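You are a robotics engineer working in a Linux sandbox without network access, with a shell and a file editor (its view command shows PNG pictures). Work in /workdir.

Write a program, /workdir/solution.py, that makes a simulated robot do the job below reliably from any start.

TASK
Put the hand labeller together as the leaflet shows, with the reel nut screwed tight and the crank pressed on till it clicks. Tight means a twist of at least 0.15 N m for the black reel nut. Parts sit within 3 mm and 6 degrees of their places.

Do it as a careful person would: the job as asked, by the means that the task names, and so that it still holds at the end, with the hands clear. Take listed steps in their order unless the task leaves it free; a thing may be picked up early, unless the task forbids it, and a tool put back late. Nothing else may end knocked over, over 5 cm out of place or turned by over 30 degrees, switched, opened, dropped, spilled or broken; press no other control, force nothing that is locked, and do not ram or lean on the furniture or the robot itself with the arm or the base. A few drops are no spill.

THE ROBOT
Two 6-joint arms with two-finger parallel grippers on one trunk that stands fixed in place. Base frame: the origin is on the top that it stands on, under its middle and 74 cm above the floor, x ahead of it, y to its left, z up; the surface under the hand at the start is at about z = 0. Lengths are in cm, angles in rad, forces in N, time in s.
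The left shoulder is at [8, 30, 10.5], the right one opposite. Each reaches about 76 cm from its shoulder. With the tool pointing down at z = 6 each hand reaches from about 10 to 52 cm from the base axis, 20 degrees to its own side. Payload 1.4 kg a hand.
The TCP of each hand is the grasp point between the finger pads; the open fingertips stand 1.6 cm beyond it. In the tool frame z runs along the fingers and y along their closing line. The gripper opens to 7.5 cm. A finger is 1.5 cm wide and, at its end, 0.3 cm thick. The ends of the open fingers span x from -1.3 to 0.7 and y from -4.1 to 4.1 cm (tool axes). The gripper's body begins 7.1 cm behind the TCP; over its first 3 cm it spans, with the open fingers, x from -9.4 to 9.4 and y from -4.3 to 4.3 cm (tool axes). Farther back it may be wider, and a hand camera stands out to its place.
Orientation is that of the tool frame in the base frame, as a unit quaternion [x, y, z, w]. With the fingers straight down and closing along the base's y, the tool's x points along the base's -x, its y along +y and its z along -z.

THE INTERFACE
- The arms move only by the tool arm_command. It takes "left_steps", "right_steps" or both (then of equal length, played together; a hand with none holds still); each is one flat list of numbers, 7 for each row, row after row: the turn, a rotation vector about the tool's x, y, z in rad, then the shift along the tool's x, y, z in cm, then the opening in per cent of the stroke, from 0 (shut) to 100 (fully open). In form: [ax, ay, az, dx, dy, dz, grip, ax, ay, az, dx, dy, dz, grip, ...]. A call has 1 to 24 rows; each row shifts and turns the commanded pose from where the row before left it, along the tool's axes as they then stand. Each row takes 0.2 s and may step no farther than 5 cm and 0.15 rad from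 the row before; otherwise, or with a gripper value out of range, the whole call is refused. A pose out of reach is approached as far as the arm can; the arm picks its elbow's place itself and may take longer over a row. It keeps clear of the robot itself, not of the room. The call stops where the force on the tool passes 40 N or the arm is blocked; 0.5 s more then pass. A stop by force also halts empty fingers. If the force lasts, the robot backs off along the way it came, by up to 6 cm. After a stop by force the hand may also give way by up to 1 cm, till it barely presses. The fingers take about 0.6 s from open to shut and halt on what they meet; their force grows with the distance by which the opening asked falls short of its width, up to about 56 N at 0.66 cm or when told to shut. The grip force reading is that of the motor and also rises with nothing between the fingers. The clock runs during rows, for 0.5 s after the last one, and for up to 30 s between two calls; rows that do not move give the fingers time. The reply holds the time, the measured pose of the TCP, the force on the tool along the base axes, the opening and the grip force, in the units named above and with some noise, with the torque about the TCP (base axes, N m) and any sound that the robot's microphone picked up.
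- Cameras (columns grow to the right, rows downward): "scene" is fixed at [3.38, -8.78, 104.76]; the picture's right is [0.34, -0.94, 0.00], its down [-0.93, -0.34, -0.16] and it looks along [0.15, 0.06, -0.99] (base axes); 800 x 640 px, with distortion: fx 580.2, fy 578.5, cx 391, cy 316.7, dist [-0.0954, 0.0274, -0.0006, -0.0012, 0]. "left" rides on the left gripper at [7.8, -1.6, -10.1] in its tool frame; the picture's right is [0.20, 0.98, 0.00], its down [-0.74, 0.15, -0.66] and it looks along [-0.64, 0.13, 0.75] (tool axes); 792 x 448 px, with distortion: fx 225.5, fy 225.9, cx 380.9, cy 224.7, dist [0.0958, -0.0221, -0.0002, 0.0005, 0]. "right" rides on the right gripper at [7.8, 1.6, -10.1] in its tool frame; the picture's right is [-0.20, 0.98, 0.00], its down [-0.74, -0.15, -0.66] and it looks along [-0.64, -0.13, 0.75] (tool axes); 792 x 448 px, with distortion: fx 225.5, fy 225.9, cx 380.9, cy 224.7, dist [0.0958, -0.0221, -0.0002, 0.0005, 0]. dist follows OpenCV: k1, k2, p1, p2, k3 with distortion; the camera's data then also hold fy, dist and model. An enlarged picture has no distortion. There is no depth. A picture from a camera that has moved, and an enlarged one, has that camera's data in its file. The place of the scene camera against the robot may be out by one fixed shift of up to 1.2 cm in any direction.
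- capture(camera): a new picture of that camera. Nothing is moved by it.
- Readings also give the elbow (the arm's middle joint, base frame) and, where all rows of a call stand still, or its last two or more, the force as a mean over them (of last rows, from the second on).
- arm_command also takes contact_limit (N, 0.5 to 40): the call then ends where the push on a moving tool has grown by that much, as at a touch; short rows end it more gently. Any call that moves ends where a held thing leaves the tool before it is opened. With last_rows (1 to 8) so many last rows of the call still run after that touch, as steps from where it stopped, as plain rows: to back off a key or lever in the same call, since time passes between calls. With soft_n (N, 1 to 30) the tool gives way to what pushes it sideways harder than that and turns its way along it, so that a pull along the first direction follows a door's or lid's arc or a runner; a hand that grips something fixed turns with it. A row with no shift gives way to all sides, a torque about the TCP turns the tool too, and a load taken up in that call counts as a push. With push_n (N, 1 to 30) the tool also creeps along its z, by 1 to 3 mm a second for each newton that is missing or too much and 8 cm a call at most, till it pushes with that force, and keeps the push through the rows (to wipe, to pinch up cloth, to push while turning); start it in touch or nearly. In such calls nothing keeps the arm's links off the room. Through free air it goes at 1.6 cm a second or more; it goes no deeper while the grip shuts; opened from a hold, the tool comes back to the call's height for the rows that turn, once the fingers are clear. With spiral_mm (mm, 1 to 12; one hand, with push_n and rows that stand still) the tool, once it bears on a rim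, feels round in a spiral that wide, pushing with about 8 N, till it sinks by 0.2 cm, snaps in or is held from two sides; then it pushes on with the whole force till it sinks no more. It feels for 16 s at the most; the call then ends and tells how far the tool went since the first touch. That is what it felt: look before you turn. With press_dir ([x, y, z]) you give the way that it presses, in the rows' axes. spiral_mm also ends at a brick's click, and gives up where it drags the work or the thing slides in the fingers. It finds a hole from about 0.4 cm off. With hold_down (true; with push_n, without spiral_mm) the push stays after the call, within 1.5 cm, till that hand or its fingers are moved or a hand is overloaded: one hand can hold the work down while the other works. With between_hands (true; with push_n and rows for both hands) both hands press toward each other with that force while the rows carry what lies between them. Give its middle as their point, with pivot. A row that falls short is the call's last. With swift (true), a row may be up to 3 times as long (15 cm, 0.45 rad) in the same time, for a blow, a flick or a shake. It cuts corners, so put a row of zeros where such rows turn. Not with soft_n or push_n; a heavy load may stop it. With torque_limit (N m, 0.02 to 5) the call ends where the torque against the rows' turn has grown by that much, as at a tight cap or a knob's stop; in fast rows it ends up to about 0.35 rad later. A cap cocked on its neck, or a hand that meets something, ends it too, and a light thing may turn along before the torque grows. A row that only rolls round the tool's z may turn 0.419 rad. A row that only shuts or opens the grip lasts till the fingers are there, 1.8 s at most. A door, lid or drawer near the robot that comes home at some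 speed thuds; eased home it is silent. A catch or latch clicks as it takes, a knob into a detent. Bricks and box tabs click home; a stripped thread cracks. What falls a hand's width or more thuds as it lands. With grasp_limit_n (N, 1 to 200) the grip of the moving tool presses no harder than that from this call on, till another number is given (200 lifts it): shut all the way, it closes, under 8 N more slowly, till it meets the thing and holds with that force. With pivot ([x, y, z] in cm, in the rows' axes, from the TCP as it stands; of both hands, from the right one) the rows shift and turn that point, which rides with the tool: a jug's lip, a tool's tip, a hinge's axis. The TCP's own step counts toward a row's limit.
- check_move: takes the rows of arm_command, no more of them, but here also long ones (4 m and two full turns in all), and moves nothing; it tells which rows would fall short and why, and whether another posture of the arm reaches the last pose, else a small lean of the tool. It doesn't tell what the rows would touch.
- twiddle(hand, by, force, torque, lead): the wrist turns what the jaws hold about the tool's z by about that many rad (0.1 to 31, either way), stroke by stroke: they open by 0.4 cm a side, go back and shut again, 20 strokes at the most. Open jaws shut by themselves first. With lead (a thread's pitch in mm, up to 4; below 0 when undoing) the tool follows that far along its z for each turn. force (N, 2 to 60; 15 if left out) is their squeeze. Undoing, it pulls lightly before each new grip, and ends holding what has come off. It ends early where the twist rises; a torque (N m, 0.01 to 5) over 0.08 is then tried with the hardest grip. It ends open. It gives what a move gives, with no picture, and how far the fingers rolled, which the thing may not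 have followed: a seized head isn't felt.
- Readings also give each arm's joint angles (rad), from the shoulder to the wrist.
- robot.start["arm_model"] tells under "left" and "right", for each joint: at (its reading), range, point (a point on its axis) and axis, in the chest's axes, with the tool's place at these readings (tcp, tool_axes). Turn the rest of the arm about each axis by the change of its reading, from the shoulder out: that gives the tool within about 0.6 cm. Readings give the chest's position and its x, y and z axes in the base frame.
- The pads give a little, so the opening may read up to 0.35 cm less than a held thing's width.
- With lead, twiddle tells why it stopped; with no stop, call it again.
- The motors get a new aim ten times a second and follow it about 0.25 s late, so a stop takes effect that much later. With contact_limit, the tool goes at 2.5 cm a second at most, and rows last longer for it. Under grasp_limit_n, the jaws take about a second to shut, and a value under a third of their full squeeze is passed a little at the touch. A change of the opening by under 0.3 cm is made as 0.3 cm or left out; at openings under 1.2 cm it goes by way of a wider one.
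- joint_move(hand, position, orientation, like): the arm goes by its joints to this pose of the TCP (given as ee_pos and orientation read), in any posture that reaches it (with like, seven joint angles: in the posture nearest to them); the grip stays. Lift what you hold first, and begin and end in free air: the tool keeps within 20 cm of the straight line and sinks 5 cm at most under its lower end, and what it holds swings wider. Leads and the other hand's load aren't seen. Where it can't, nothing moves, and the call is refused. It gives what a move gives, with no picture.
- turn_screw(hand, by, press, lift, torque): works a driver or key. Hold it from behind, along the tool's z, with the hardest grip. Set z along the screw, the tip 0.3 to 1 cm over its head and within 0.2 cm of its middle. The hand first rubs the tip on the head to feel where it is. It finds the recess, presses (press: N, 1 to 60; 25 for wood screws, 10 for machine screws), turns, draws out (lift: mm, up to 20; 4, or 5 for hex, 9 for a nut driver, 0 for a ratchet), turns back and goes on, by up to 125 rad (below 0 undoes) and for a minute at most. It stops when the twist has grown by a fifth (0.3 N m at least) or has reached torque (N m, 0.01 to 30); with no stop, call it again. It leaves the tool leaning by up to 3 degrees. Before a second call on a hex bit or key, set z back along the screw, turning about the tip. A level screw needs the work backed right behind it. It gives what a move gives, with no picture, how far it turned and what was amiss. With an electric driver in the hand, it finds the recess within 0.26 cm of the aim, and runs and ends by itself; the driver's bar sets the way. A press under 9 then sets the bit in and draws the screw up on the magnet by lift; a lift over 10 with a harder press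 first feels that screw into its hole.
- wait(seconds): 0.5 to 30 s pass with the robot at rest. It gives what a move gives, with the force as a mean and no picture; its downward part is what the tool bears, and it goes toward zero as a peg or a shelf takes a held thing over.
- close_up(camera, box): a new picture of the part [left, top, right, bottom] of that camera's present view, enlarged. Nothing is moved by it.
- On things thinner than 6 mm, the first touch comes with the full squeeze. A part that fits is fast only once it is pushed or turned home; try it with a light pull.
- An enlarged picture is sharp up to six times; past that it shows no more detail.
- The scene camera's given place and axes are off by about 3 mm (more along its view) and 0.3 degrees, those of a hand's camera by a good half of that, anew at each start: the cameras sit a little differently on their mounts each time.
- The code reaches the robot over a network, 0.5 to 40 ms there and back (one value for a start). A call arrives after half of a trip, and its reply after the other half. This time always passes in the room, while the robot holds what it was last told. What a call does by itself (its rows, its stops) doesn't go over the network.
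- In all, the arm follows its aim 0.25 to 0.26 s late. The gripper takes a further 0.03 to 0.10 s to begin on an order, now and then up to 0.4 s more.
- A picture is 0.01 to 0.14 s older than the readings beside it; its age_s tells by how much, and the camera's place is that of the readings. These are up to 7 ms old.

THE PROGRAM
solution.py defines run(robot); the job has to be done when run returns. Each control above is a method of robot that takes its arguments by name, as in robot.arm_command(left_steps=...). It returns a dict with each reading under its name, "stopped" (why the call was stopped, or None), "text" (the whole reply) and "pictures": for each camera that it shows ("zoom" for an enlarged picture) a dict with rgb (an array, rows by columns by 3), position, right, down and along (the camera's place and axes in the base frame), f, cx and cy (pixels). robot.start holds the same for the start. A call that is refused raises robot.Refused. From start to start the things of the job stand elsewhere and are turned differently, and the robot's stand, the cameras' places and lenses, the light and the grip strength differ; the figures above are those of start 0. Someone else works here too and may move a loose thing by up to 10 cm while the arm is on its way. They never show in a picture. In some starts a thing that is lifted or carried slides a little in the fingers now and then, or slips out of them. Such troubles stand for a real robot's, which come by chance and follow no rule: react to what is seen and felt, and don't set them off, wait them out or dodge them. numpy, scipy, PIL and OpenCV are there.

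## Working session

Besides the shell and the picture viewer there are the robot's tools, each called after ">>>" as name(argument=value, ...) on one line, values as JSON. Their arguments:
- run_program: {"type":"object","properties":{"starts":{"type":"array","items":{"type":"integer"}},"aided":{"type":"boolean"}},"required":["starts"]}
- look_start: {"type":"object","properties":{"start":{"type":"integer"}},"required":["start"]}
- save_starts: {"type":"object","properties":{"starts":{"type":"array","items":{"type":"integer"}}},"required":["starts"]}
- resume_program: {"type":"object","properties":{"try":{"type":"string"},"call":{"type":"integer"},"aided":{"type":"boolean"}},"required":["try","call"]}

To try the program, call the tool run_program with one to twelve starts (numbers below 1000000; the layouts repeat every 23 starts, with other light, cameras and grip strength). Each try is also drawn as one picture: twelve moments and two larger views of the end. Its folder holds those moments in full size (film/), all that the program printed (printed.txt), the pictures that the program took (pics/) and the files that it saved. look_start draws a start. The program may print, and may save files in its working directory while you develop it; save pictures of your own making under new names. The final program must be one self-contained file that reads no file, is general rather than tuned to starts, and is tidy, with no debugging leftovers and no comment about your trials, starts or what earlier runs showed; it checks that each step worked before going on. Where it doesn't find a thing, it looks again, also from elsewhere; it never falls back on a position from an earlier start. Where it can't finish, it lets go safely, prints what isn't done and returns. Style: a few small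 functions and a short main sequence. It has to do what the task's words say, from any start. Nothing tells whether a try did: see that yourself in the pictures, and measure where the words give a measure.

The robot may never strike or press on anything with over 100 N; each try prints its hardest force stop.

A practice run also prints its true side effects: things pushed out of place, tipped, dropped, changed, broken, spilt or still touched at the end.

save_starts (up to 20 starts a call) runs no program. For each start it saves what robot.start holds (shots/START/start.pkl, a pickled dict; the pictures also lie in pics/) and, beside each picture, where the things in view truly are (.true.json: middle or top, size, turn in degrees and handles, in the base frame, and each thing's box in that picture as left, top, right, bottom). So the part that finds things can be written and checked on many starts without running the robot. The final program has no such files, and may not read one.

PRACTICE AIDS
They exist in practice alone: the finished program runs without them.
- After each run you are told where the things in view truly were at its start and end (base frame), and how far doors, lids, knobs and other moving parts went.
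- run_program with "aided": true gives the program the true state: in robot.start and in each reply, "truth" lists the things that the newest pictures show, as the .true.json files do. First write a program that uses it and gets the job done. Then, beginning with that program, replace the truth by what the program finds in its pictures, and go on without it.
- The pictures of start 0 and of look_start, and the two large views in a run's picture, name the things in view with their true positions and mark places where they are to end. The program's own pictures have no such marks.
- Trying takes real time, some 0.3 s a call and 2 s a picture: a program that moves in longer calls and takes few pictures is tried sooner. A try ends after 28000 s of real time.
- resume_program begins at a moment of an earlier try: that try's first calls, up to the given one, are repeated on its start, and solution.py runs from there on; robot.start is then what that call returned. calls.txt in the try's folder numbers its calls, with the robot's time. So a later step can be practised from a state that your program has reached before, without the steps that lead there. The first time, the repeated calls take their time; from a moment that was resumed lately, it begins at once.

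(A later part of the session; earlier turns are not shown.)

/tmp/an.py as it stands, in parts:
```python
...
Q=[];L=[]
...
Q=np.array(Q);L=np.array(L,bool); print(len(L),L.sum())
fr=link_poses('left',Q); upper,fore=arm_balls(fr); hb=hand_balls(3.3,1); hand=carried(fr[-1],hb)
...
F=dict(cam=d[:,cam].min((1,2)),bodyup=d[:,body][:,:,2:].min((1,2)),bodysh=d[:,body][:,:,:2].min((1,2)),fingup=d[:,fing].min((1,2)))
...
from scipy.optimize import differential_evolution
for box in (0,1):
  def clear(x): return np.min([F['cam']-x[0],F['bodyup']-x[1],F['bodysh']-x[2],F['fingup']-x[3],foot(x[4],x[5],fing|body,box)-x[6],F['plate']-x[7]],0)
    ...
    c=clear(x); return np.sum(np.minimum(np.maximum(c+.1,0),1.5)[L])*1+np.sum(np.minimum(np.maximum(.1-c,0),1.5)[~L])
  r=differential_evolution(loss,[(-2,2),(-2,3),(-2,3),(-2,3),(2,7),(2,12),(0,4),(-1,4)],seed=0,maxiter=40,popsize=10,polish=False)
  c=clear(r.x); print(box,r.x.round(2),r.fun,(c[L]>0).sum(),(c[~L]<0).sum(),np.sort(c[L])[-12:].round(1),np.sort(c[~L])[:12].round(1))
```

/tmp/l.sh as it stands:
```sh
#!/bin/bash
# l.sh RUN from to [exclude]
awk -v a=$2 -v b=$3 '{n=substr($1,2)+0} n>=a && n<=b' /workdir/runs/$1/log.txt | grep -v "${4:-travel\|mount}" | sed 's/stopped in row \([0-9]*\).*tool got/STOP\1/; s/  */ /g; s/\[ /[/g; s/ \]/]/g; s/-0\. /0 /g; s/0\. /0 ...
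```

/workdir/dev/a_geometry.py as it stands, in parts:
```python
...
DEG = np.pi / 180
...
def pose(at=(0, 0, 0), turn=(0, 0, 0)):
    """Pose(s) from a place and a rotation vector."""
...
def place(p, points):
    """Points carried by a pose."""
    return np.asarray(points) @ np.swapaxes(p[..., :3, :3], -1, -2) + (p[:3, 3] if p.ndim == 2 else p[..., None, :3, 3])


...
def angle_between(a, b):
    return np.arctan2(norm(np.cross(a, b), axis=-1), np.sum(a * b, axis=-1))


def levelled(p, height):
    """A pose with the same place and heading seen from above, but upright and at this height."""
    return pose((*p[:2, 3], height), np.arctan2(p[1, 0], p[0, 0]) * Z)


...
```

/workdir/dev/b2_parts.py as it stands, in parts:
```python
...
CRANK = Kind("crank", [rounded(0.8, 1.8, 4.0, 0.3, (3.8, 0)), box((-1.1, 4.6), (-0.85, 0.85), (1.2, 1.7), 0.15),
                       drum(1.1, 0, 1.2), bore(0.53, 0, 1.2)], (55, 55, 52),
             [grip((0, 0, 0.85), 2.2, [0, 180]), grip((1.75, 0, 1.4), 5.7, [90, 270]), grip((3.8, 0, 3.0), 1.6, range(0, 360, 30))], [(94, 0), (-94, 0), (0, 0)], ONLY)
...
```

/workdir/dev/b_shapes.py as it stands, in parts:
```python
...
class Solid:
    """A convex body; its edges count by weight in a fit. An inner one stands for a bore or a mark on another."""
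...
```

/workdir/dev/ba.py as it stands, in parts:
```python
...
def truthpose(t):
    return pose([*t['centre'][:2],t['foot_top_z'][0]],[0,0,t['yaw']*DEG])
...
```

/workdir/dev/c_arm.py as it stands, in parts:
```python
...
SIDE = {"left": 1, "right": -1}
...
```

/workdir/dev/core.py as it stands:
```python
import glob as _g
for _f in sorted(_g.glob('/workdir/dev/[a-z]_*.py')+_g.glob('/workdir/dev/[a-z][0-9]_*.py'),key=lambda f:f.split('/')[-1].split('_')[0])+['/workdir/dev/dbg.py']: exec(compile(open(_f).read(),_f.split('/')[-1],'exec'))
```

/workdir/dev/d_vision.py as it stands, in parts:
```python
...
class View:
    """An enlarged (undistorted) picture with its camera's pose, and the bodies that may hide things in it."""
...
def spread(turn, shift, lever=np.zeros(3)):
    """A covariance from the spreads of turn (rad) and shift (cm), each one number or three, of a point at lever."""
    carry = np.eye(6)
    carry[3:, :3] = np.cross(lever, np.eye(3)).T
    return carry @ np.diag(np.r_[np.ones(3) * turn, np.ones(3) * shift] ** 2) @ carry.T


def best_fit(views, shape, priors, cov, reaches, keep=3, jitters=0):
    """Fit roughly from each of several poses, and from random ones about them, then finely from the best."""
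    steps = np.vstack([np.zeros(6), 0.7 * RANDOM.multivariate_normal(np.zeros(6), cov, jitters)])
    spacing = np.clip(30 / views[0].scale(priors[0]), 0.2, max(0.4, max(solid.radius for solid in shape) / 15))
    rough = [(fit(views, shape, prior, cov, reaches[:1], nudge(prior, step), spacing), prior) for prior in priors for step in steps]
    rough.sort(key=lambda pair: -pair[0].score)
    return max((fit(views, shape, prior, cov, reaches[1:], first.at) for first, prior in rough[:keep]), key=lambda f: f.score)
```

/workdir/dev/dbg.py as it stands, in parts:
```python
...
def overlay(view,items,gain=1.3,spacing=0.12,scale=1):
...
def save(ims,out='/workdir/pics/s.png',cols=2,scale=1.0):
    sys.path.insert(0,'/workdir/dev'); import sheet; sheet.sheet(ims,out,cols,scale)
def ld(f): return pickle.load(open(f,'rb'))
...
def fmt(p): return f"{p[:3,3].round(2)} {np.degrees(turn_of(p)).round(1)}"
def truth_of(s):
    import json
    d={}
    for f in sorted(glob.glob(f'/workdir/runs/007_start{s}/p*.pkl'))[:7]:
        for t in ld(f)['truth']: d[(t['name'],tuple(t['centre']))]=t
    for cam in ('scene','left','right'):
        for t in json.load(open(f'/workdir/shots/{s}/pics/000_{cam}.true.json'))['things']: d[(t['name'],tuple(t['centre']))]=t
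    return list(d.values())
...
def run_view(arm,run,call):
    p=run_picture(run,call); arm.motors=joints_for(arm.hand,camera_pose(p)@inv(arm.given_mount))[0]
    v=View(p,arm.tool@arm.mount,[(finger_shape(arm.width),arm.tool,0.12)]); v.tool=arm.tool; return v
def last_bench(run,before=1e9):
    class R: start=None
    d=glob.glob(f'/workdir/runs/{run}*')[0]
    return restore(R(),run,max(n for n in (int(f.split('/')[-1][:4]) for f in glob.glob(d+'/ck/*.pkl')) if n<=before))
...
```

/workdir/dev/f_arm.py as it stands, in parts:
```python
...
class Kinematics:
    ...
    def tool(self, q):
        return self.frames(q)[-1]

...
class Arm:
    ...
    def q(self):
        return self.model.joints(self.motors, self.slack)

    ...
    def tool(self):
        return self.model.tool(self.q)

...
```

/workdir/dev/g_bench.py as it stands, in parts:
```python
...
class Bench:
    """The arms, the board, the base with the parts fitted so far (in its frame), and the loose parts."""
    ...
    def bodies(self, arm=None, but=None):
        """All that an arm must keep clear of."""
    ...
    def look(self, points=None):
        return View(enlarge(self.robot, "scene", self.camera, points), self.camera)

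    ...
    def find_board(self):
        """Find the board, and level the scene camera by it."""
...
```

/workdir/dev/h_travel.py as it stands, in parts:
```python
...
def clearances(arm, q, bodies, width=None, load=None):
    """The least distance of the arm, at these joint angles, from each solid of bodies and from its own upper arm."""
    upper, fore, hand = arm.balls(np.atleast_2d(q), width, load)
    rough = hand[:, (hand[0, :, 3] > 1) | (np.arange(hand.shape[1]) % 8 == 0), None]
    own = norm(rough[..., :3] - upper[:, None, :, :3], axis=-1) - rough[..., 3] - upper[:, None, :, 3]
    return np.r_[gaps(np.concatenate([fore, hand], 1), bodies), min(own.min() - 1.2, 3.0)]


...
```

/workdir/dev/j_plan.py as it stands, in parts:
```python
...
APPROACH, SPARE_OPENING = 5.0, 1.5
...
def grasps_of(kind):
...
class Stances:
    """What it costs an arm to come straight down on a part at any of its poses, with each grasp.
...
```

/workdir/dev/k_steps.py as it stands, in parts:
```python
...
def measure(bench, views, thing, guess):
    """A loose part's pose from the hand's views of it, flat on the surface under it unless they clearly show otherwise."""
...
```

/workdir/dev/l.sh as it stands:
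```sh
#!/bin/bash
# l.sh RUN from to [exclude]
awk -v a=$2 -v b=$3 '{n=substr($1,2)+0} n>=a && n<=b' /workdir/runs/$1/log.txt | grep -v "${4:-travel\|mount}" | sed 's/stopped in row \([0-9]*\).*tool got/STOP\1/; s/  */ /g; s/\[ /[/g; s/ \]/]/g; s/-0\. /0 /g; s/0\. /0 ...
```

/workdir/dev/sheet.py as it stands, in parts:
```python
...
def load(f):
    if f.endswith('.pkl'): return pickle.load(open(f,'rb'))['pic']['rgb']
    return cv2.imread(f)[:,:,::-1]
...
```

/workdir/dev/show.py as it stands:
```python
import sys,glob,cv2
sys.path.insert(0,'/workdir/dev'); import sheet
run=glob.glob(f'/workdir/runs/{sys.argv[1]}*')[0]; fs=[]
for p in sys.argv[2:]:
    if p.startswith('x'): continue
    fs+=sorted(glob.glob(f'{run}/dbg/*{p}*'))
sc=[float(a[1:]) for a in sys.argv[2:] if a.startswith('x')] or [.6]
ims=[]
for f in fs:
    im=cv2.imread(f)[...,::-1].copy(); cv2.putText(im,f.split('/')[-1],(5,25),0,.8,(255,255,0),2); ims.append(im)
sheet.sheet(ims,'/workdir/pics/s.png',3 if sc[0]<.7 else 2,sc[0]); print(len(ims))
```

```bash
cd /workdir && cat >> /tmp/an.py <<'E'
x=r.x; c=clear(x)
for k in np.argsort(-c*L)[:25]:
    print(round(c[k],1),Q[k].round(2),fr[-1][k,:3,3].round(1),fr[-1][k,:3,2].round(2),'wrist',fr[4][k,:3,3].round(1),{a:round(b[k],1) for a,b in F.items()},'lowest',hand[k,:,2].min().round(1))
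E
sed -i 's/for box in (0,1)/for box in (1,)/; s/maxiter=40/maxiter=15/' /tmp/an.py; python3 /tmp/an.py
```

```text
633 229
1 [-0.54  0.81 -0.12 -1.92  3.3   2.43  0.92  0.73] 82.21108935497439 69 56 [1.6 1.6 1.7 1.7 1.9 2.4 2.9 3.3 3.6 4.1 5.8 9.3] [-0.9 -0.9 -0.9 -0.8 -0.8 -0.8 -0.8 -0.8 -0.8 -0.8 -0.7 -0.7]
9.3 [-1.71  0.06  2.04  1.09 -0.45  0.51] [11.9  5.9  8.6] [ 0.44 -0.03 -0.9 ] wrist [ 2.1  2.9 22.5] {'cam': np.float64(8.8), 'bodyup': np.float64(13.9), 'bodysh': np.float64(14.2), 'fingup': np.float64(14.4), 'plate': np.float64(14.0)} lowest 6.3
5.8 [-1.86 -0.21  2.01  1.25 -0.11  0.3 ] [ 3.2 10.1 12.5] [ 0.08 -0.12 -0.99] wrist [-0.5  8.5 29.3] {'cam': np.float64(5.3), 'bodyup': np.float64(12.0), 'bodysh': np.float64(12.6), 'fingup': np.float64(12.0), 'plate': np.float64(13.3)} lowest 10.7
4.1 [-1.09  0.28  2.21  1.43  0.39 -0.32] [ 4.1 17.3  7. ] [-0.63  0.4  -0.66] wrist [17.   8.9 14.7] {'cam': np.float64(5.0), 'bodyup': np.float64(4.9), 'bodysh': np.float64(5.6), 'fingup': np.float64(4.5), 'plate': np.float64(5.0)} lowest 4.0
3.6 [ 1.8   0.09  2.22  1.37  0.21 -0.21] [ 7.8 41.7  6.7] [ 0.31 -0.43 -0.85] wrist [ 0.9 52.2 18.5] {'cam': np.float64(3.1), 'bodyup': np.float64(5.4), 'bodysh': np.float64(6.0), 'fingup': np.float64(4.7), 'plate': np.float64(4.5)} lowest 5.0
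3.3 [ 2.52  0.2   2.32  1.32  0.48 -0.31] [ 3.5 42.7  6.2] [ 0.73  0.04 -0.68] wrist [-11.6  42.7  14.5] {'cam': np.float64(4.5), 'bodyup': np.float64(4.2), 'bodysh': np.float64(3.9), 'fingup': np.float64(3.7), 'plate': np.float64(4.0)} lowest 3.3
2.9 [ 1.98  0.03  2.22  1.4   0.12 -0.21] [ 4.5 40.5  7.5] [ 0.3  -0.4  -0.87] wrist [-2.8 50.2 19.7] {'cam': np.float64(2.3), 'bodyup': np.float64(5.0), 'bodysh': np.float64(5.5), 'fingup': np.float64(3.8), 'plate': np.float64(5.3)} lowest 5.8
2.4 [ 2.39  0.19  2.31  1.39  0.42 -0.36] [ 5.5 41.7  7.1] [ 0.73 -0.13 -0.67] wrist [-9.6 44.6 14.9] {'cam': np.float64(4.6), 'bodyup': np.float64(3.2), 'bodysh': np.float64(3.4), 'fingup': np.float64(2.7), 'plate': np.float64(4.9)} lowest 4.1
1.9 [-2.   -0.52  2.59  1.07  0.    1.73] [ 4.1 15.4  2.9] [-0.  0. -1.] wrist [ 0.5 17.9 19.5] {'cam': np.float64(9.4), 'bodyup': np.float64(3.8), 'bodysh': np.float64(2.0), 'fingup': np.float64(3.5), 'plate': np.float64(2.7)} lowest 1.3
1.7 [-1.61 -0.65  2.56  1.17 -0.35 -1.61] [ 7.1 17.   4.5] [ 0.34 -0.08 -0.94] wrist [ 5.5 18.5 21.6] {'cam': np.float64(8.0), 'bodyup': np.float64(3.1), 'bodysh': np.float64(1.7), 'fingup': np.float64(2.4), 'plate': np.float64(2.5)} lowest 2.7
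1.7 [-1.73 -0.58  2.6   0.97 -0.32 -1.13] [ 5.3 16.   2.8] [ 0.29 -0.19 -0.94] wrist [ 3.9 16.9 20. ] {'cam': np.float64(5.7), 'bodyup': np.float64(4.0), 'bodysh': np.float64(2.4), 'fingup': np.float64(3.9), 'plate': np.float64(2.4)} lowest 1.1
1.6 [-1.73 -0.61  2.55  1.22 -0.33 -1.88] [ 5.5 17.1  4.4] [ 0.33 -0.03 -0.94] wrist [ 4.2 18.3 21.5] {'cam': np.float64(9.6), 'bodyup': np.float64(2.8), 'bodysh': np.float64(1.5), 'fingup': np.float64(1.7), 'plate': np.float64(2.4)} lowest 2.6
1.6 [-0.22  0.23  2.36  1.36  0.39 -0.25] [11.2 21.3  6.1] [-0.73 -0.23 -0.64] wrist [26.2 25.5 13.4] {'cam': np.float64(2.8), 'bodyup': np.float64(2.4), 'bodysh': np.float64(2.3), 'fingup': np.float64(1.6), 'plate': np.float64(4.0)} lowest 2.7
1.5 [ 1.67 -0.46  2.68  1.    0.5  -1.21] [16.5 41.3  4.1] [ 0.48 -0.02 -0.88] wrist [ 4.7 42.7 16.7] {'cam': np.float64(8.4), 'bodyup': np.float64(3.8), 'bodysh': np.float64(1.3), 'fingup': np.float64(3.4), 'plate': np.float64(3.5)} lowest 2.3
1.4 [-1.02 -0.51  2.48  1.17  0.06 -0.37] [ 8.9 20.1  5.7] [-0.05 -0.04 -1.  ] wrist [13.3 18.1 22.2] {'cam': np.float64(1.6), 'bodyup': np.float64(2.6), 'bodysh': np.float64(1.3), 'fingup': np.float64(1.4), 'plate': np.float64(3.5)} lowest 4.0
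1.4 [ 1.52 -0.69  2.57  1.04 -0.11 -0.7 ] [ 7.5 42.3  4.6] [-0.1   0.22 -0.97] wrist [ 6.6 42.  21.8] {'cam': np.float64(2.0), 'bodyup': np.float64(2.7), 'bodysh': np.float64(1.3), 'fingup': np.float64(2.0), 'plate': np.float64(2.6)} lowest 2.8
1.4 [-1.09 -0.61  2.55  1.12 -0.   -1.2 ] [ 8.  17.3  4.8] [ 0.04 -0.07 -1.  ] wrist [11.8 19.  21.5] {'cam': np.float64(7.4), 'bodyup': np.float64(3.0), 'bodysh': np.float64(1.3), 'fingup': np.float64(1.9), 'plate': np.float64(2.7)} lowest 3.0
1.3 [-1.25 -0.39  2.52  1.15  0.32  1.98] [ 9.2 16.   2.5] [-0.34  0.02 -0.94] wrist [10.7 15.9 19.7] {'cam': np.float64(10.3), 'bodyup': np.float64(4.0), 'bodysh': np.float64(2.7), 'fingup': np.float64(3.3), 'plate': np.float64(2.1)} lowest 0.8
1.3 [ 1.63 -0.33  2.47  1.08  0.09 -0.54] [ 9.  41.9  4. ] [ 0.09 -0.07 -0.99] wrist [ 5.  46.7 20.1] {'cam': np.float64(3.5), 'bodyup': np.float64(4.0), 'bodysh': np.float64(3.1), 'fingup': np.float64(3.2), 'plate': np.float64(2.0)} lowest 2.3
1.2 [-0.94  0.21  2.41  1.1   0.48 -0.55] [ 4.1 16.2  2.5] [-0.66  0.12 -0.74] wrist [18.3 13.3 11.9] {'cam': np.float64(6.9), 'bodyup': np.float64(5.4), 'bodysh': np.float64(4.4), 'fingup': np.float64(4.6), 'plate': np.float64(1.9)} lowest 0.7
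1.0 [ 1.67 -0.54  2.64  1.11  0.66  1.69] [11.5 42.   2.6] [ 0.62  0.01 -0.79] wrist [ 4.8 42.  18.5] {'cam': np.float64(4.7), 'bodyup': np.float64(3.2), 'bodysh': np.float64(0.9), 'fingup': np.float64(2.6), 'plate': np.float64(2.1)} lowest 1.0
1.0 [-2.22 -0.74  2.51  1.31 -0.35  1.5 ] [ 7.4 15.7  9.6] [ 0.23 -0.26 -0.94] wrist [-0.  22.1 23.7] {'cam': np.float64(10.5), 'bodyup': np.float64(2.1), 'bodysh': np.float64(0.9), 'fingup': np.float64(1.1), 'plate': np.float64(7.8)} lowest 7.7
1.0 [ 0.74  0.29  2.22  1.44 -0.27  0.22] [ 9.2 40.1  6.7] [-0.69 -0.27 -0.67] wrist [23.4 45.8 14.5] {'cam': np.float64(0.5), 'bodyup': np.float64(4.3), 'bodysh': np.float64(5.3), 'fingup': np.float64(3.1), 'plate': np.float64(4.6)} lowest 3.8
1.0 [ 2.55 -0.34  2.67  1.16  0.86  2.01] [ 3.5 43.7  2.2] [ 0.6   0.51 -0.62] wrist [-4.4 37.  15.9] {'cam': np.float64(6.1), 'bodyup': np.float64(3.1), 'bodysh': np.float64(0.8), 'fingup': np.float64(2.9), 'plate': np.float64(1.9)} lowest 0.8
0.9 [-1.56  0.26  2.43  1.08 -0.52  0.46] [16.1 20.7  2.1] [ 0.49  0.52 -0.7 ] wrist [ 6.2  9.5 10.6] {'cam': np.float64(2.7), 'bodyup': np.float64(5.4), 'bodysh': np.float64(4.3), 'fingup': np.float64(4.6), 'plate': np.float64(1.6)} lowest -0.5
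0.8 [ 1.23 -0.53  2.38  1.37  0.05 -0.29] [10.5 36.5  8.7] [ 0.02 -0.1  -1.  ] wrist [10.4 42.5 24.9] {'cam': np.float64(0.9), 'bodyup': np.float64(1.6), 'bodysh': np.float64(1.6), 'fingup': np.float64(0.5), 'plate': np.float64(6.6)} lowest 7.1
```

```bash
cd /workdir && cp dev/l.sh /tmp/l.sh; chmod +x /tmp/l.sh; grep -h "search\|plate " runs/019_*/log.txt runs/02[0-2]_*/log.txt | grep -v "measure\|plan\|on pin\|TROUBLE" | awk '{$1="";$2="";$3=""; print}' | sed 's/\[.*\] \[.*\] err/err/; s/  */ /g' | sort | awk '{k=$1" "$2" "$3; a[k]=a[k]" "$4} END{for(k in a) print k,a[k]}' | cut -c1-330 | sort | grep search; grep -m2 "out of reach" runs/022_start0/raw.txt | cut -c1-420; /tmp/l.sh 022_start5 0 9999 | tail -22
```

```text
search black drum  0.69 0.72 0.74 0.74 0.76 0.79 0.79 0.80 0.80
search black nut  0.60 0.64 0.64 0.66 0.67 0.68 0.68 0.68 0.70
search blue spool  0.71 0.72 0.74 0.78 0.79 0.79 0.80 0.80 0.80
search crank 0.40  None
search crank 0.41  err[-0.12 err[-9.14
search crank 0.43  err[
search crank 0.45  err[ err[
search crank 0.47  err[
search crank 0.57  err[-0.01
search crank 0.61  err[-0.08
search crank 0.63  err[ err[-0.11
search crank 0.66  err[-0.01
search crank 0.74  err[ err[0.15
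search grey hub  0.74 0.74 0.75 0.76 0.78 0.79 0.80 0.81 0.81 0.81
search label roll  0.79 0.79 0.79 0.79 0.80 0.80 0.81 0.81 0.81
search orange nest  0.68 0.69 0.69 0.71 0.72 0.73 0.75 0.76 0.76
search red cover  0.79 0.81 0.81 0.82 0.83 0.83 0.83 0.84 0.85
search white roller  0.40 0.40 0.40 0.40 0.40 0.40 0.40 0.40 0.40 0.40 0.40 0.40 0.40 0.40 0.40 0.40 0.40 0.40 0.40 0.40 0.40 0.40 0.40 0.40 0.40 0.40 0.40 0.40 0.40 0.40 0.40 0.40 0.40 0.40 0.40 0.40 0.40 0.46 0.48 0.53 0.54 0.58 0.59 0.64 0.78 0.82 0.82 0.83 0.83 0.84 0.84 0.84 0.84 0.84 0.84 0.84 0.84 0.84 0.84 0.84 0.85 0.86
426 arm_command {'right_steps': (17, [-0.79, 0.44, -0.3, 14.7, 36.12, 28.46], 44)} -> [14.77, 30.59, 13.62] F[0.3, -0.2, 0.3] T[-0.02, -0.02, -0.03] w3.28 g0.1 None ['right hand out of reach, approached as far as the arm can: row 15 (row 15: the arm would meet the other arm; short by 1.9 cm and 0.035 rad)', "right joints allow a turn about the tool's z of: [2.269, -1.745]"]
427 arm_command {'right_steps': (6, [-0.04, 0.02, -0.02, 2.35, 1.73, 3.59], 44)} -> [14.76, 30.59, 13.61] F[-0.4, 1.0, 1.1] T[0.02, 0.0, 0.0] w3.28 g0.1 None ['right hand out of reach, approached as far as the arm can: row 1 (row 1: the arm would meet the other arm; short by 0.4 cm and 0.0 rad)', "right joints allow a turn about the tool's z of: [2.269, -1.745]"]
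[454 t640] on pin black drum 0.82 [0 0 0 -0.07 -0.01 0.05] err[0.03 -0.01 0.05] tilt 0
[454 t640] plan crank cost 20.8 right lean 110 grip 5.7 HALT [14. -10.25 1.18] [72.2 -72.2 -67.3] tilt 14
[456 t657] measure crank flat 0.39 free 0.50 seen 132 [48.7 -19.54 2.28] free-flat [-0.14 0.23 0.06 0.23 -0.17 1.09] err[0.16 0 0.07] tilt 97
[456 t657] TROUBLE the crank can't be taken where it lies
[464 t669] base [33.17 8.03 1.12] [0.7 -0.5 -89.7] 0.62
[465 t669] TROUBLE the crank can't be taken where it lies
[471 t674] base [33.17 8.03 1.12] [0.7 -0.5 -89.7] 0.61
[472 t674] TROUBLE the crank can't be taken where it lies
[478 t678] base [33.17 8.03 1.12] [0.7 -0.5 -89.7] 0.61
[479 t678] TROUBLE the crank can't be taken where it lies
[485 t682] base [33.17 8.03 1.12] [0.7 -0.5 -89.7] 0.61
[486 t682] TROUBLE the crank can't be taken where it lies
[492 t686] base [33.17 8.03 1.12] [0.7 -0.5 -89.7] 0.62
[493 t686] TROUBLE the crank can't be taken where it lies
[499 t691] base [33.17 8.03 1.12] [0.7 -0.5 -89.7] 0.61
[500 t691] TROUBLE the crank can't be taken where it lies
[506 t695] base [33.17 8.03 1.12] [0.7 -0.5 -89.7] 0.62
[507 t695] TROUBLE the crank can't be taken where it lies
[513 t699] base [33.17 8.03 1.12] [0.7 -0.5 -89.7] 0.61
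[514 t699] TROUBLE the crank can't be taken where it lies
[520 t703] base [33.17 8.03 1.12] [0.7 -0.5 -89.7] 0.62
[521 t703] TROUBLE the crank can't be taken where it lies
```

```bash
cd /workdir && python3 dev/show.py 022_start5 0456 x1.0 && grep "crank" runs/022_start5/log.txt | head -3; grep -h "search crank" runs/019_*/log.txt runs/02[0-2]_*/log.txt | cut -c1-150
```

```text
1
[45 t64 r73] search crank 0.43 [ 48.56 -19.87   2.62] [87.5 45.6 31.2] err[ 0.18 -0.16  0.68] tilt 98
[454 t640 r825] plan crank cost 20.8 right lean 110 grip 5.7 HALT [ 14.   -10.25   1.18] [ 72.2 -72.2 -67.3] tilt 14
[456 t657 r832] measure crank flat 0.39 free 0.50 seen 132 [ 48.7  -19.54   2.28] free-flat [-0.14  0.23  0.06  0.23 -0.17  1.09] err[ 0.16 -0.    0.07] tilt 97
[45 t64 r75] search crank 0.45 [ 27.39 -29.6    1.36] [106.7  19.3  23.9] err[ 0.44 -0.34 -0.13] tilt 114
[44 t65 r62] search crank 0.74 [ 29.85 -31.66   1.83] [91.7 21.9 19.7] err[ 0.2  -0.08 -0.12] tilt 94
[514 t756 r831] search crank 0.61 [26.48  9.48  1.94] [ 41.3 103.4  99.4] err[-0.08  0.14  0.05] tilt 94
[44 t64 r66] search crank 0.63 [ 42.96 -32.42   2.01] [  30.5 -118.3 -111.8] err[ 0.04 -0.16 -0.05] tilt 94
[44 t66 r72] search crank 0.74 [ 29.8  -31.58   1.97] [91.6 21.9 19.6] err[0.15 0.   0.03] tilt 94
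[47 t65 r86] search crank 0.41 [ 42.82 -32.27   2.06] [  24.  -120.9 -103.5] err[-0.12 -0.03  0.08] tilt 94
[115 t160 r197] search crank 0.66 [ 40.34 -18.6    2.01] [ -25.3 -120.2  113.9] err[-0.01 -0.13  0.  ] tilt 94
[45 t63 r79] search crank 0.45 [ 27.32 -29.55   1.55] [106.6  19.2  23.9] err[ 0.38 -0.29  0.07] tilt 114
[197 t278 r410] search crank 0.40 None None
[209 t293 r427] search crank 0.41 [22.22  4.17  3.49] [ 75.9 -75.  -64.4] err[-9.14 32.59  2.09] tilt 114
[229 t318 r462] search crank 0.47 [ 27.32 -29.54   1.55] [106.7  19.1  23.9] err[ 0.37 -0.29  0.08] tilt 114
[44 t63 r74] search crank 0.57 [ 42.92 -32.43   2.04] [  29.3 -119.1 -110.4] err[-0.01 -0.16 -0.01] tilt 94
[44 t61 r73] search crank 0.63 [ 33.59 -31.24   2.07] [ 69.2 -80.3 -77.6] err[-0.11 -0.04  0.  ] tilt 94
[45 t64 r73] search crank 0.43 [ 48.56 -19.87   2.62] [87.5 45.6 31.2] err[ 0.18 -0.16  0.68] tilt 98
```

View /workdir/pics/s.png

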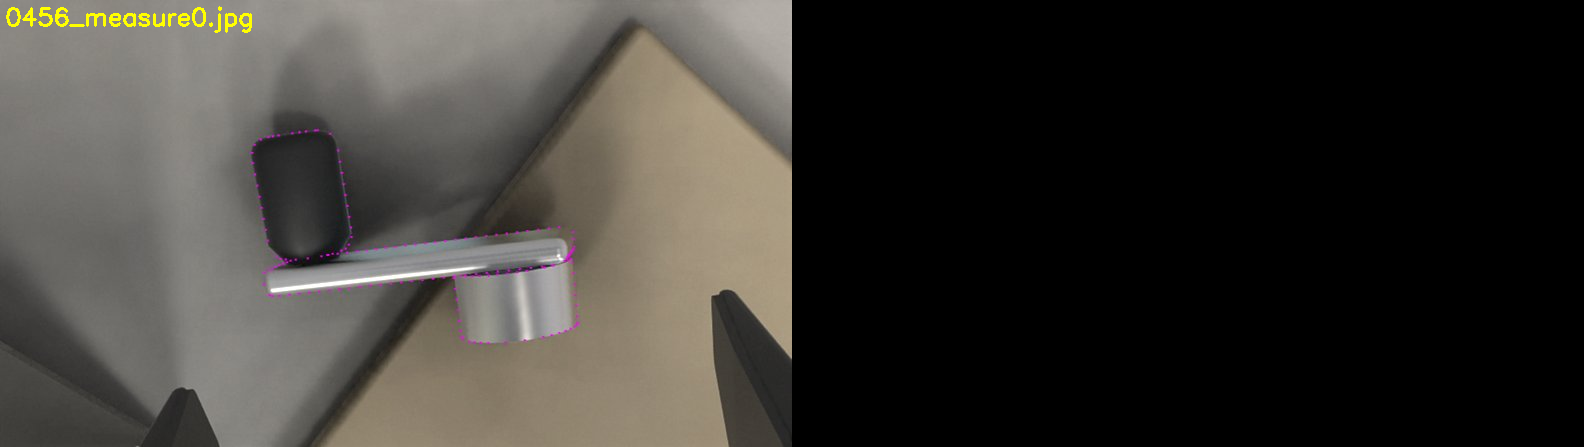

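```bash
cd /workdir && cat > /tmp/t5.py <<'E'
exec(open('/workdir/dev/core.py').read())
b=last_bench('022_start5',456); arm=b.arms[1]; th=[t for t in b.loose if t.kind is CRANK][0]
arm.width=7.2; v=run_view(arm,'022_start5',456); th.at=measure(b,[v],th,th.at); print(fmt(th.at))
pickle.dump(th.at,open('/tmp/crank5.pkl','wb'))
G=grasps_of(CRANK); bodies=b.bodies(but=th)
for a in b.arms:
    st=Stances(a,th.at[None],G,APPROACH,bodies)
    for i,g in enumerate(G):
        if st.costs[i,0]<np.inf:
            room=clearances(a,st.q[:,i,0],bodies,min(g.width+1.5,7.5))
            if room.min()>-1.0: print(a.hand,g.width,round(angle_between(g.tool[:3,2],-Z)/DEG),round(st.costs[i,0],1),round(room.min(),2),room.argmin(),len(room),(th.at@g.tool)[:3,2].round(2))
print([len(s) for s,_ in bodies])
E
python3 /tmp/t5.py
```

```text
[454 t0 r0] measure crank flat 0.39 free 0.51 seen 132 [ 48.68 -19.49   2.24] free-flat [-0.14  0.22  0.06  0.22 -0.17  1.05] 
[ 48.68 -19.49   2.24] [85.3 49.  22.7]
right 5.7 110 3.1 -0.57 10 41 [-0.01 -0.32 -0.95]
right 5.7 110 4.0 -0.5 10 41 [-0.01 -0.32 -0.95]
right 1.6 82 1.5 -0.93 10 41 [-0.    0.37 -0.93]
right 1.6 82 1.7 -0.98 10 41 [-0.    0.37 -0.93]
right 1.6 94 0.5 -0.92 10 41 [ 0.15  0.23 -0.96]
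right 1.6 94 0.5 -0.99 10 41 [ 0.15  0.23 -0.96]
right 1.6 82 1.0 -0.94 0 41 [ 0.33  0.66 -0.67]
right 1.6 82 1.0 -0.73 0 41 [ 0.33  0.66 -0.67]
[7, 6, 38]
```

```bash
cd /workdir && cat > /tmp/t6.py <<'E'
exec(open('/workdir/dev/ba.py').read())
for s in range(12):
    T=truth_of(s); t=[t for t in T if 'board' in t['name']][0]; B=levelled(truthpose(t),0)
    l=[t for t in T if 'leaflet' in t['name']][0]
    print(s,np.array(t['centre']),t['yaw'],place(inv(B),l['centre']).round(1),l['centre'],{k:v for k,v in l.items() if k in('size','yaw','tilt')})
E
python3 /tmp/t6.py
```

```text
0 [30.6  4.4  1. ] -89.0 [ 1.9 26.9 13.3] [57.5, 3.0, 13.3] {'size': [42.0, 19.3, 26.5], 'yaw': -90.0, 'tilt': 0}
1 [34.8 -8.6  1. ] -90.0 [-1.6 27.7 13.3] [62.5, -7.0, 13.3] {'size': [42.0, 19.3, 26.5], 'yaw': -90.0, 'tilt': 0}
2 [35. -2.  1.] -90.0 [ 0.  27.5 13.3] [62.5, -2.0, 13.3] {'size': [42.0, 19.3, 26.5], 'yaw': -90.0, 'tilt': 0}
3 [35. -2.  1.] -90.0 [-5.1 26.9 13.3] [61.9, 3.1, 13.3] {'size': [42.0, 19.3, 26.5], 'yaw': -88.0, 'tilt': 0}
4 [34.9 -9.6  1. ] -90.0 [ 2.4 27.6 13.3] [62.5, -12.0, 13.3] {'size': [42.0, 19.3, 26.5], 'yaw': -90.0, 'tilt': 0}
5 [35.  8.  1.] -90.0 [-0.5 26.6 13.3] [61.6, 8.5, 13.3] {'size': [42.0, 19.3, 26.5], 'yaw': -89.0, 'tilt': 0}
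6 [35.  8.  1.] -90.0 [-0.2 27.1 13.3] [62.1, 8.2, 13.3] {'size': [42.0, 19.3, 26.5], 'yaw': -89.0, 'tilt': 0}
7 [30.  8.  1.] -90.0 [ 0.  27.5 13.3] [57.5, 8.0, 13.3] {'size': [42.0, 19.3, 26.5], 'yaw': -90.0, 'tilt': 0}
8 [ 35. -12.   1.] -90.0 [ 0.  27.5 13.3] [62.5, -12.0, 13.3] {'size': [42.0, 19.3, 26.5], 'yaw': -90.0, 'tilt': 0}
9 [30. 13.  1.] -90.0 [ 1.4 27.3 13.3] [57.3, 11.6, 13.3] {'size': [42.0, 19.3, 26.5], 'yaw': -91.0, 'tilt': 0}
10 [ 35.1 -10.1   1. ] -90.0 [ 3.2 27.2 13.3] [62.3, -13.3, 13.3] {'size': [42.0, 19.3, 26.5], 'yaw': -89.0, 'tilt': 0}
11 [35. -2.  1.] -90.0 [ 0.  27.5 13.3] [62.5, -2.0, 13.3] {'size': [42.0, 19.3, 26.5], 'yaw': -90.0, 'tilt': 0}
```

```bash
cd /workdir && cat > /tmp/t7.py <<'E'
exec(open('/workdir/dev/ba.py').read())
LEAF=[Solid([(x, y, z) for x in (-21, 21) for y, z in ((-9.65, 0), (9.3, 26.5), (9.65, 26.2), (-9.3, 0))])]
ims=[]
for s in range(12):
    T=truth_of(s); r=ld(f'runs/007_start{s}/p000.pkl')
    class R: start=ld(f'shots/{s}/start.pkl')
    b=Bench(R)
    for arm in b.arms: arm.motors=np.array([0.2*SIDE[arm.hand],-.7,1.7,.2,0,0])
    pic=r['pictures']['zoom'] if 'pictures' in r else r
    b.look=lambda points=None: View(pic,b.camera)
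    note=lambda *a:None
    B=b.find_board(); v=b.look()
    t=[t for t in T if 'board' in t['name']][0]; TB=levelled(truthpose(t),0); l=[t for t in T if 'leaflet' in t['name']][0]
    f=best_fit([v],LEAF,B@pose([(x,27.3,0) for x in (-4,0,4)]),spread((0.003,0.003,0.03),(0.5,2,0.05)),(2,1,0.6,0.4),jitters=4)
    print(s,round(f.score,2),fmt(inv(B)@f.at),'true',place(inv(TB),l['centre']).round(1),l['yaw']-t['yaw'])
    if s in(0,3,5,9): ims.append(overlay(v,[(LEAF,f.at)],1,0.5))
save(ims,scale=.9)
E
python3 /tmp/t7.py
```

```text
Traceback (most recent call last):
  File "/tmp/t7.py", line 5, in <module>
    T=truth_of(s); r=ld(f'runs/007_start{s}/p000.pkl')
                     ~~^^^^^^^^^^^^^^^^^^^^^^^^^^^^^^^
  File "dbg.py", line 15, in ld
    print(s,round(f.score,2),fmt(inv(B)@f.at),'true',place(inv(TB),l['centre']).round(1),l['yaw']-t['yaw'])
                              ^^^^^^^^^^^^
FileNotFoundError: [Errno 2] No such file or directory: 'runs/007_start0/p000.pkl'
```

View /workdir/pics/s.png

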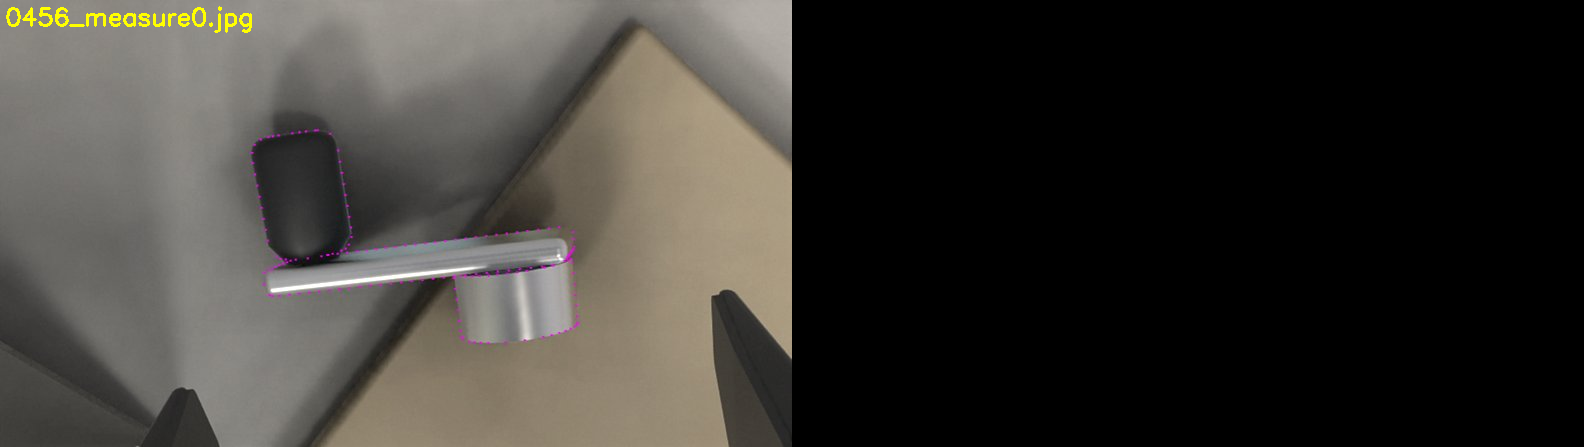

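```bash
cd /workdir && ls runs/007_start0 | head -5; sed -i "s#ld(f'runs/007_start{s}/p000.pkl')#ld(sorted(glob.glob(f'runs/007_start{s}/p*.pkl'))[0])#" /tmp/t7.py; python3 -c "
import pickle,glob
r=pickle.load(open(sorted(glob.glob('runs/007_start0/p*.pkl'))[0],'rb')); print(r.keys())"; python3 /tmp/t7.py
```

```text
calls.txt
film
film.png
p000_full.pkl
p001_tile.pkl
dict_keys(['tag', 'cam', 'pic', 'read', 'truth'])Traceback (most recent call last):
  File "/tmp/t7.py", line 12, in <module>
    B=b.find_board(); v=b.look()
  File "g_bench.py", line 82, in find_board
  File "/tmp/t7.py", line 10, in <lambda>
    b.look=lambda points=None: View(pic,b.camera)
                               ~~~~^^^^^^^^^^^^^^
  File "d_vision.py", line 10, in __init__
    b.look=lambda points=None: View(pic,b.camera)
                              ^^^^^^^^^^^^
KeyError: 'f'
```

```bash
cd /workdir && sed -i "s#pic=r\['pictures'\].*#pic=r['pic']#" /tmp/t7.py; python3 /tmp/t7.py
```

```text
0 0.5 [ 2.01 27.26  0.01] [ 0.1  0.1 -0.5] true [ 1.9 26.9 13.3] -1.0
1 0.41 [-0.71 28.27  0.01] [ 0.  -0.  -0.5] true [-1.6 27.7 13.3] 0.0
2 0.68 [ 0.61 27.96  0.  ] [ 0.  0. -0.] true [ 0.  27.5 13.3] 0.0
3 0.45 [-4.43 27.38 -0.01] [-0.   0.   1.5] true [-5.1 26.9 13.3] 2.0
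4 0.4 [ 2.56 27.75 -0.  ] [ 0.   0.1 -1.2] true [ 2.4 27.6 13.3] 0.0
5 0.5 [-0.46 27.12 -0.01] [ 0.1 -0.1  1.3] true [-0.5 26.6 13.3] 1.0
6 0.52 [-0.17 27.66  0.  ] [ 0.  -0.2  0.8] true [-0.2 27.1 13.3] 1.0
7 0.42 [ 0.4  27.63 -0.  ] [ 0.1  0.  -1.3] true [ 0.  27.5 13.3] 0.0
8 0.38 [ 0.21 27.62 -0.01] [ 0.  0. -1.] true [ 0.  27.5 13.3] 0.0
9 0.72 [ 1.57 27.69 -0.01] [ 0.  -0.  -0.7] true [ 1.4 27.3 13.3] -1.0
10 0.42 [ 4.01 27.68  0.01] [0.  0.1 1.6] true [ 3.2 27.2 13.3] 1.0
11 0.71 [-0.31 27.84  0.01] [ 0.1 -0.1 -0.1] true [ 0.  27.5 13.3] 0.0
```

View /workdir/pics/s.png

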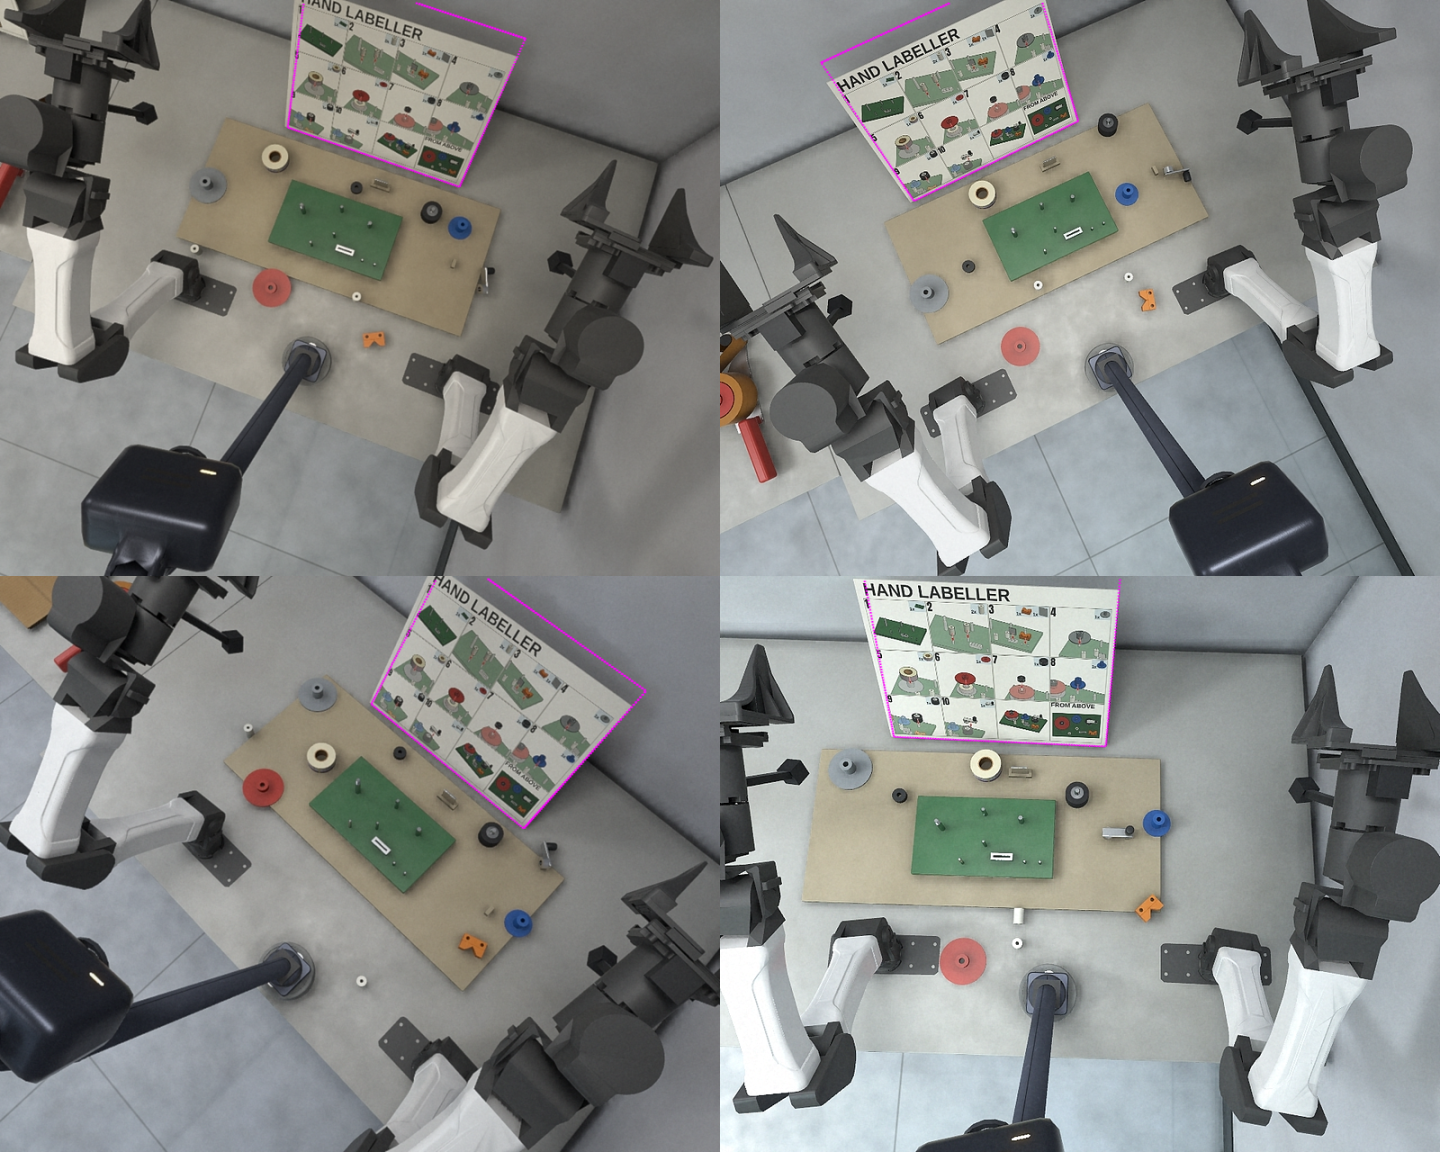

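```bash
cd /workdir && cat > /tmp/t8.py <<'E'
exec(open('/workdir/dev/ba.py').read())
data=[]
for s in range(12):
    T=truth_of(s); r=ld(sorted(glob.glob(f'runs/007_start{s}/p*.pkl'))[0])
    class R: start=ld(f'shots/{s}/start.pkl')
    b=Bench(R)
    for arm in b.arms: arm.motors=np.array([0.2*SIDE[arm.hand],-.7,1.7,.2,0,0])
    pic=r['pic']; b.look=lambda points=None: View(pic,b.camera)
    note=lambda *a:None
    B=b.find_board(); v=b.look()
    t=[t for t in T if 'board' in t['name']][0]; TB=levelled(truthpose(t),0); l=[t for t in T if 'leaflet' in t['name']][0]
    data.append((v,B,place(inv(TB),l['centre']),l['yaw']-t['yaw']))
def leaf(y,z): return [Solid([(x, a, b) for x in (-21, 21) for a, b in ((-9.65, 0.15), (y, z), (y+.27, z-.15), (-9.38, 0))])]
for y,z in [(3.8,26.5),(4.5,26.5),(5.3,26.5),(6,26.5),(4.5,26),(5.2,25.8),(3.8,25.5)]:
    fs=[best_fit([v],leaf(y,z),[B@pose((*c[:2],0),(0,0,w*DEG))],spread((0.003,0.003,0.02),(0.5,.5,0.05)),(1,0.6,0.4)) for v,B,c,w in data]
    print(y,z,np.array([f.score for f in fs]).round(2),np.mean([(inv(d[1])@f.at)[:2,3]-d[2][:2] for f,d in zip(fs,data)],0).round(2))
E
python3 /tmp/t8.py
```

```text
3.8 26.5 [0.48 0.48 0.77 0.48 0.54 0.53 0.55 0.47 0.6  0.49 0.51 0.79] [0.03 0.43]
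4.5 26.5 [0.73 0.74 0.69 0.72 0.71 0.76 0.72 0.74 0.79 0.66 0.74 0.75] [0.02 0.96]
5.3 26.5 [0.79 0.8  0.64 0.79 0.73 0.79 0.75 0.78 0.79 0.71 0.79 0.6 ] [-0.    0.37]
6 26.5 [0.62 0.66 0.76 0.63 0.67 0.65 0.71 0.65 0.74 0.69 0.71 0.66] [-0.02 -0.27]
4.5 26 [0.45 0.43 0.62 0.48 0.54 0.5  0.53 0.46 0.65 0.45 0.54 0.71] [0.05 0.6 ]
5.2 25.8 [0.67 0.72 0.71 0.67 0.71 0.75 0.76 0.66 0.72 0.72 0.71 0.63] [-0.01  0.91]
3.8 25.5 [0.56 0.57 0.67 0.49 0.63 0.55 0.58 0.58 0.59 0.56 0.58 0.76] [ 0.04 -0.43]
```

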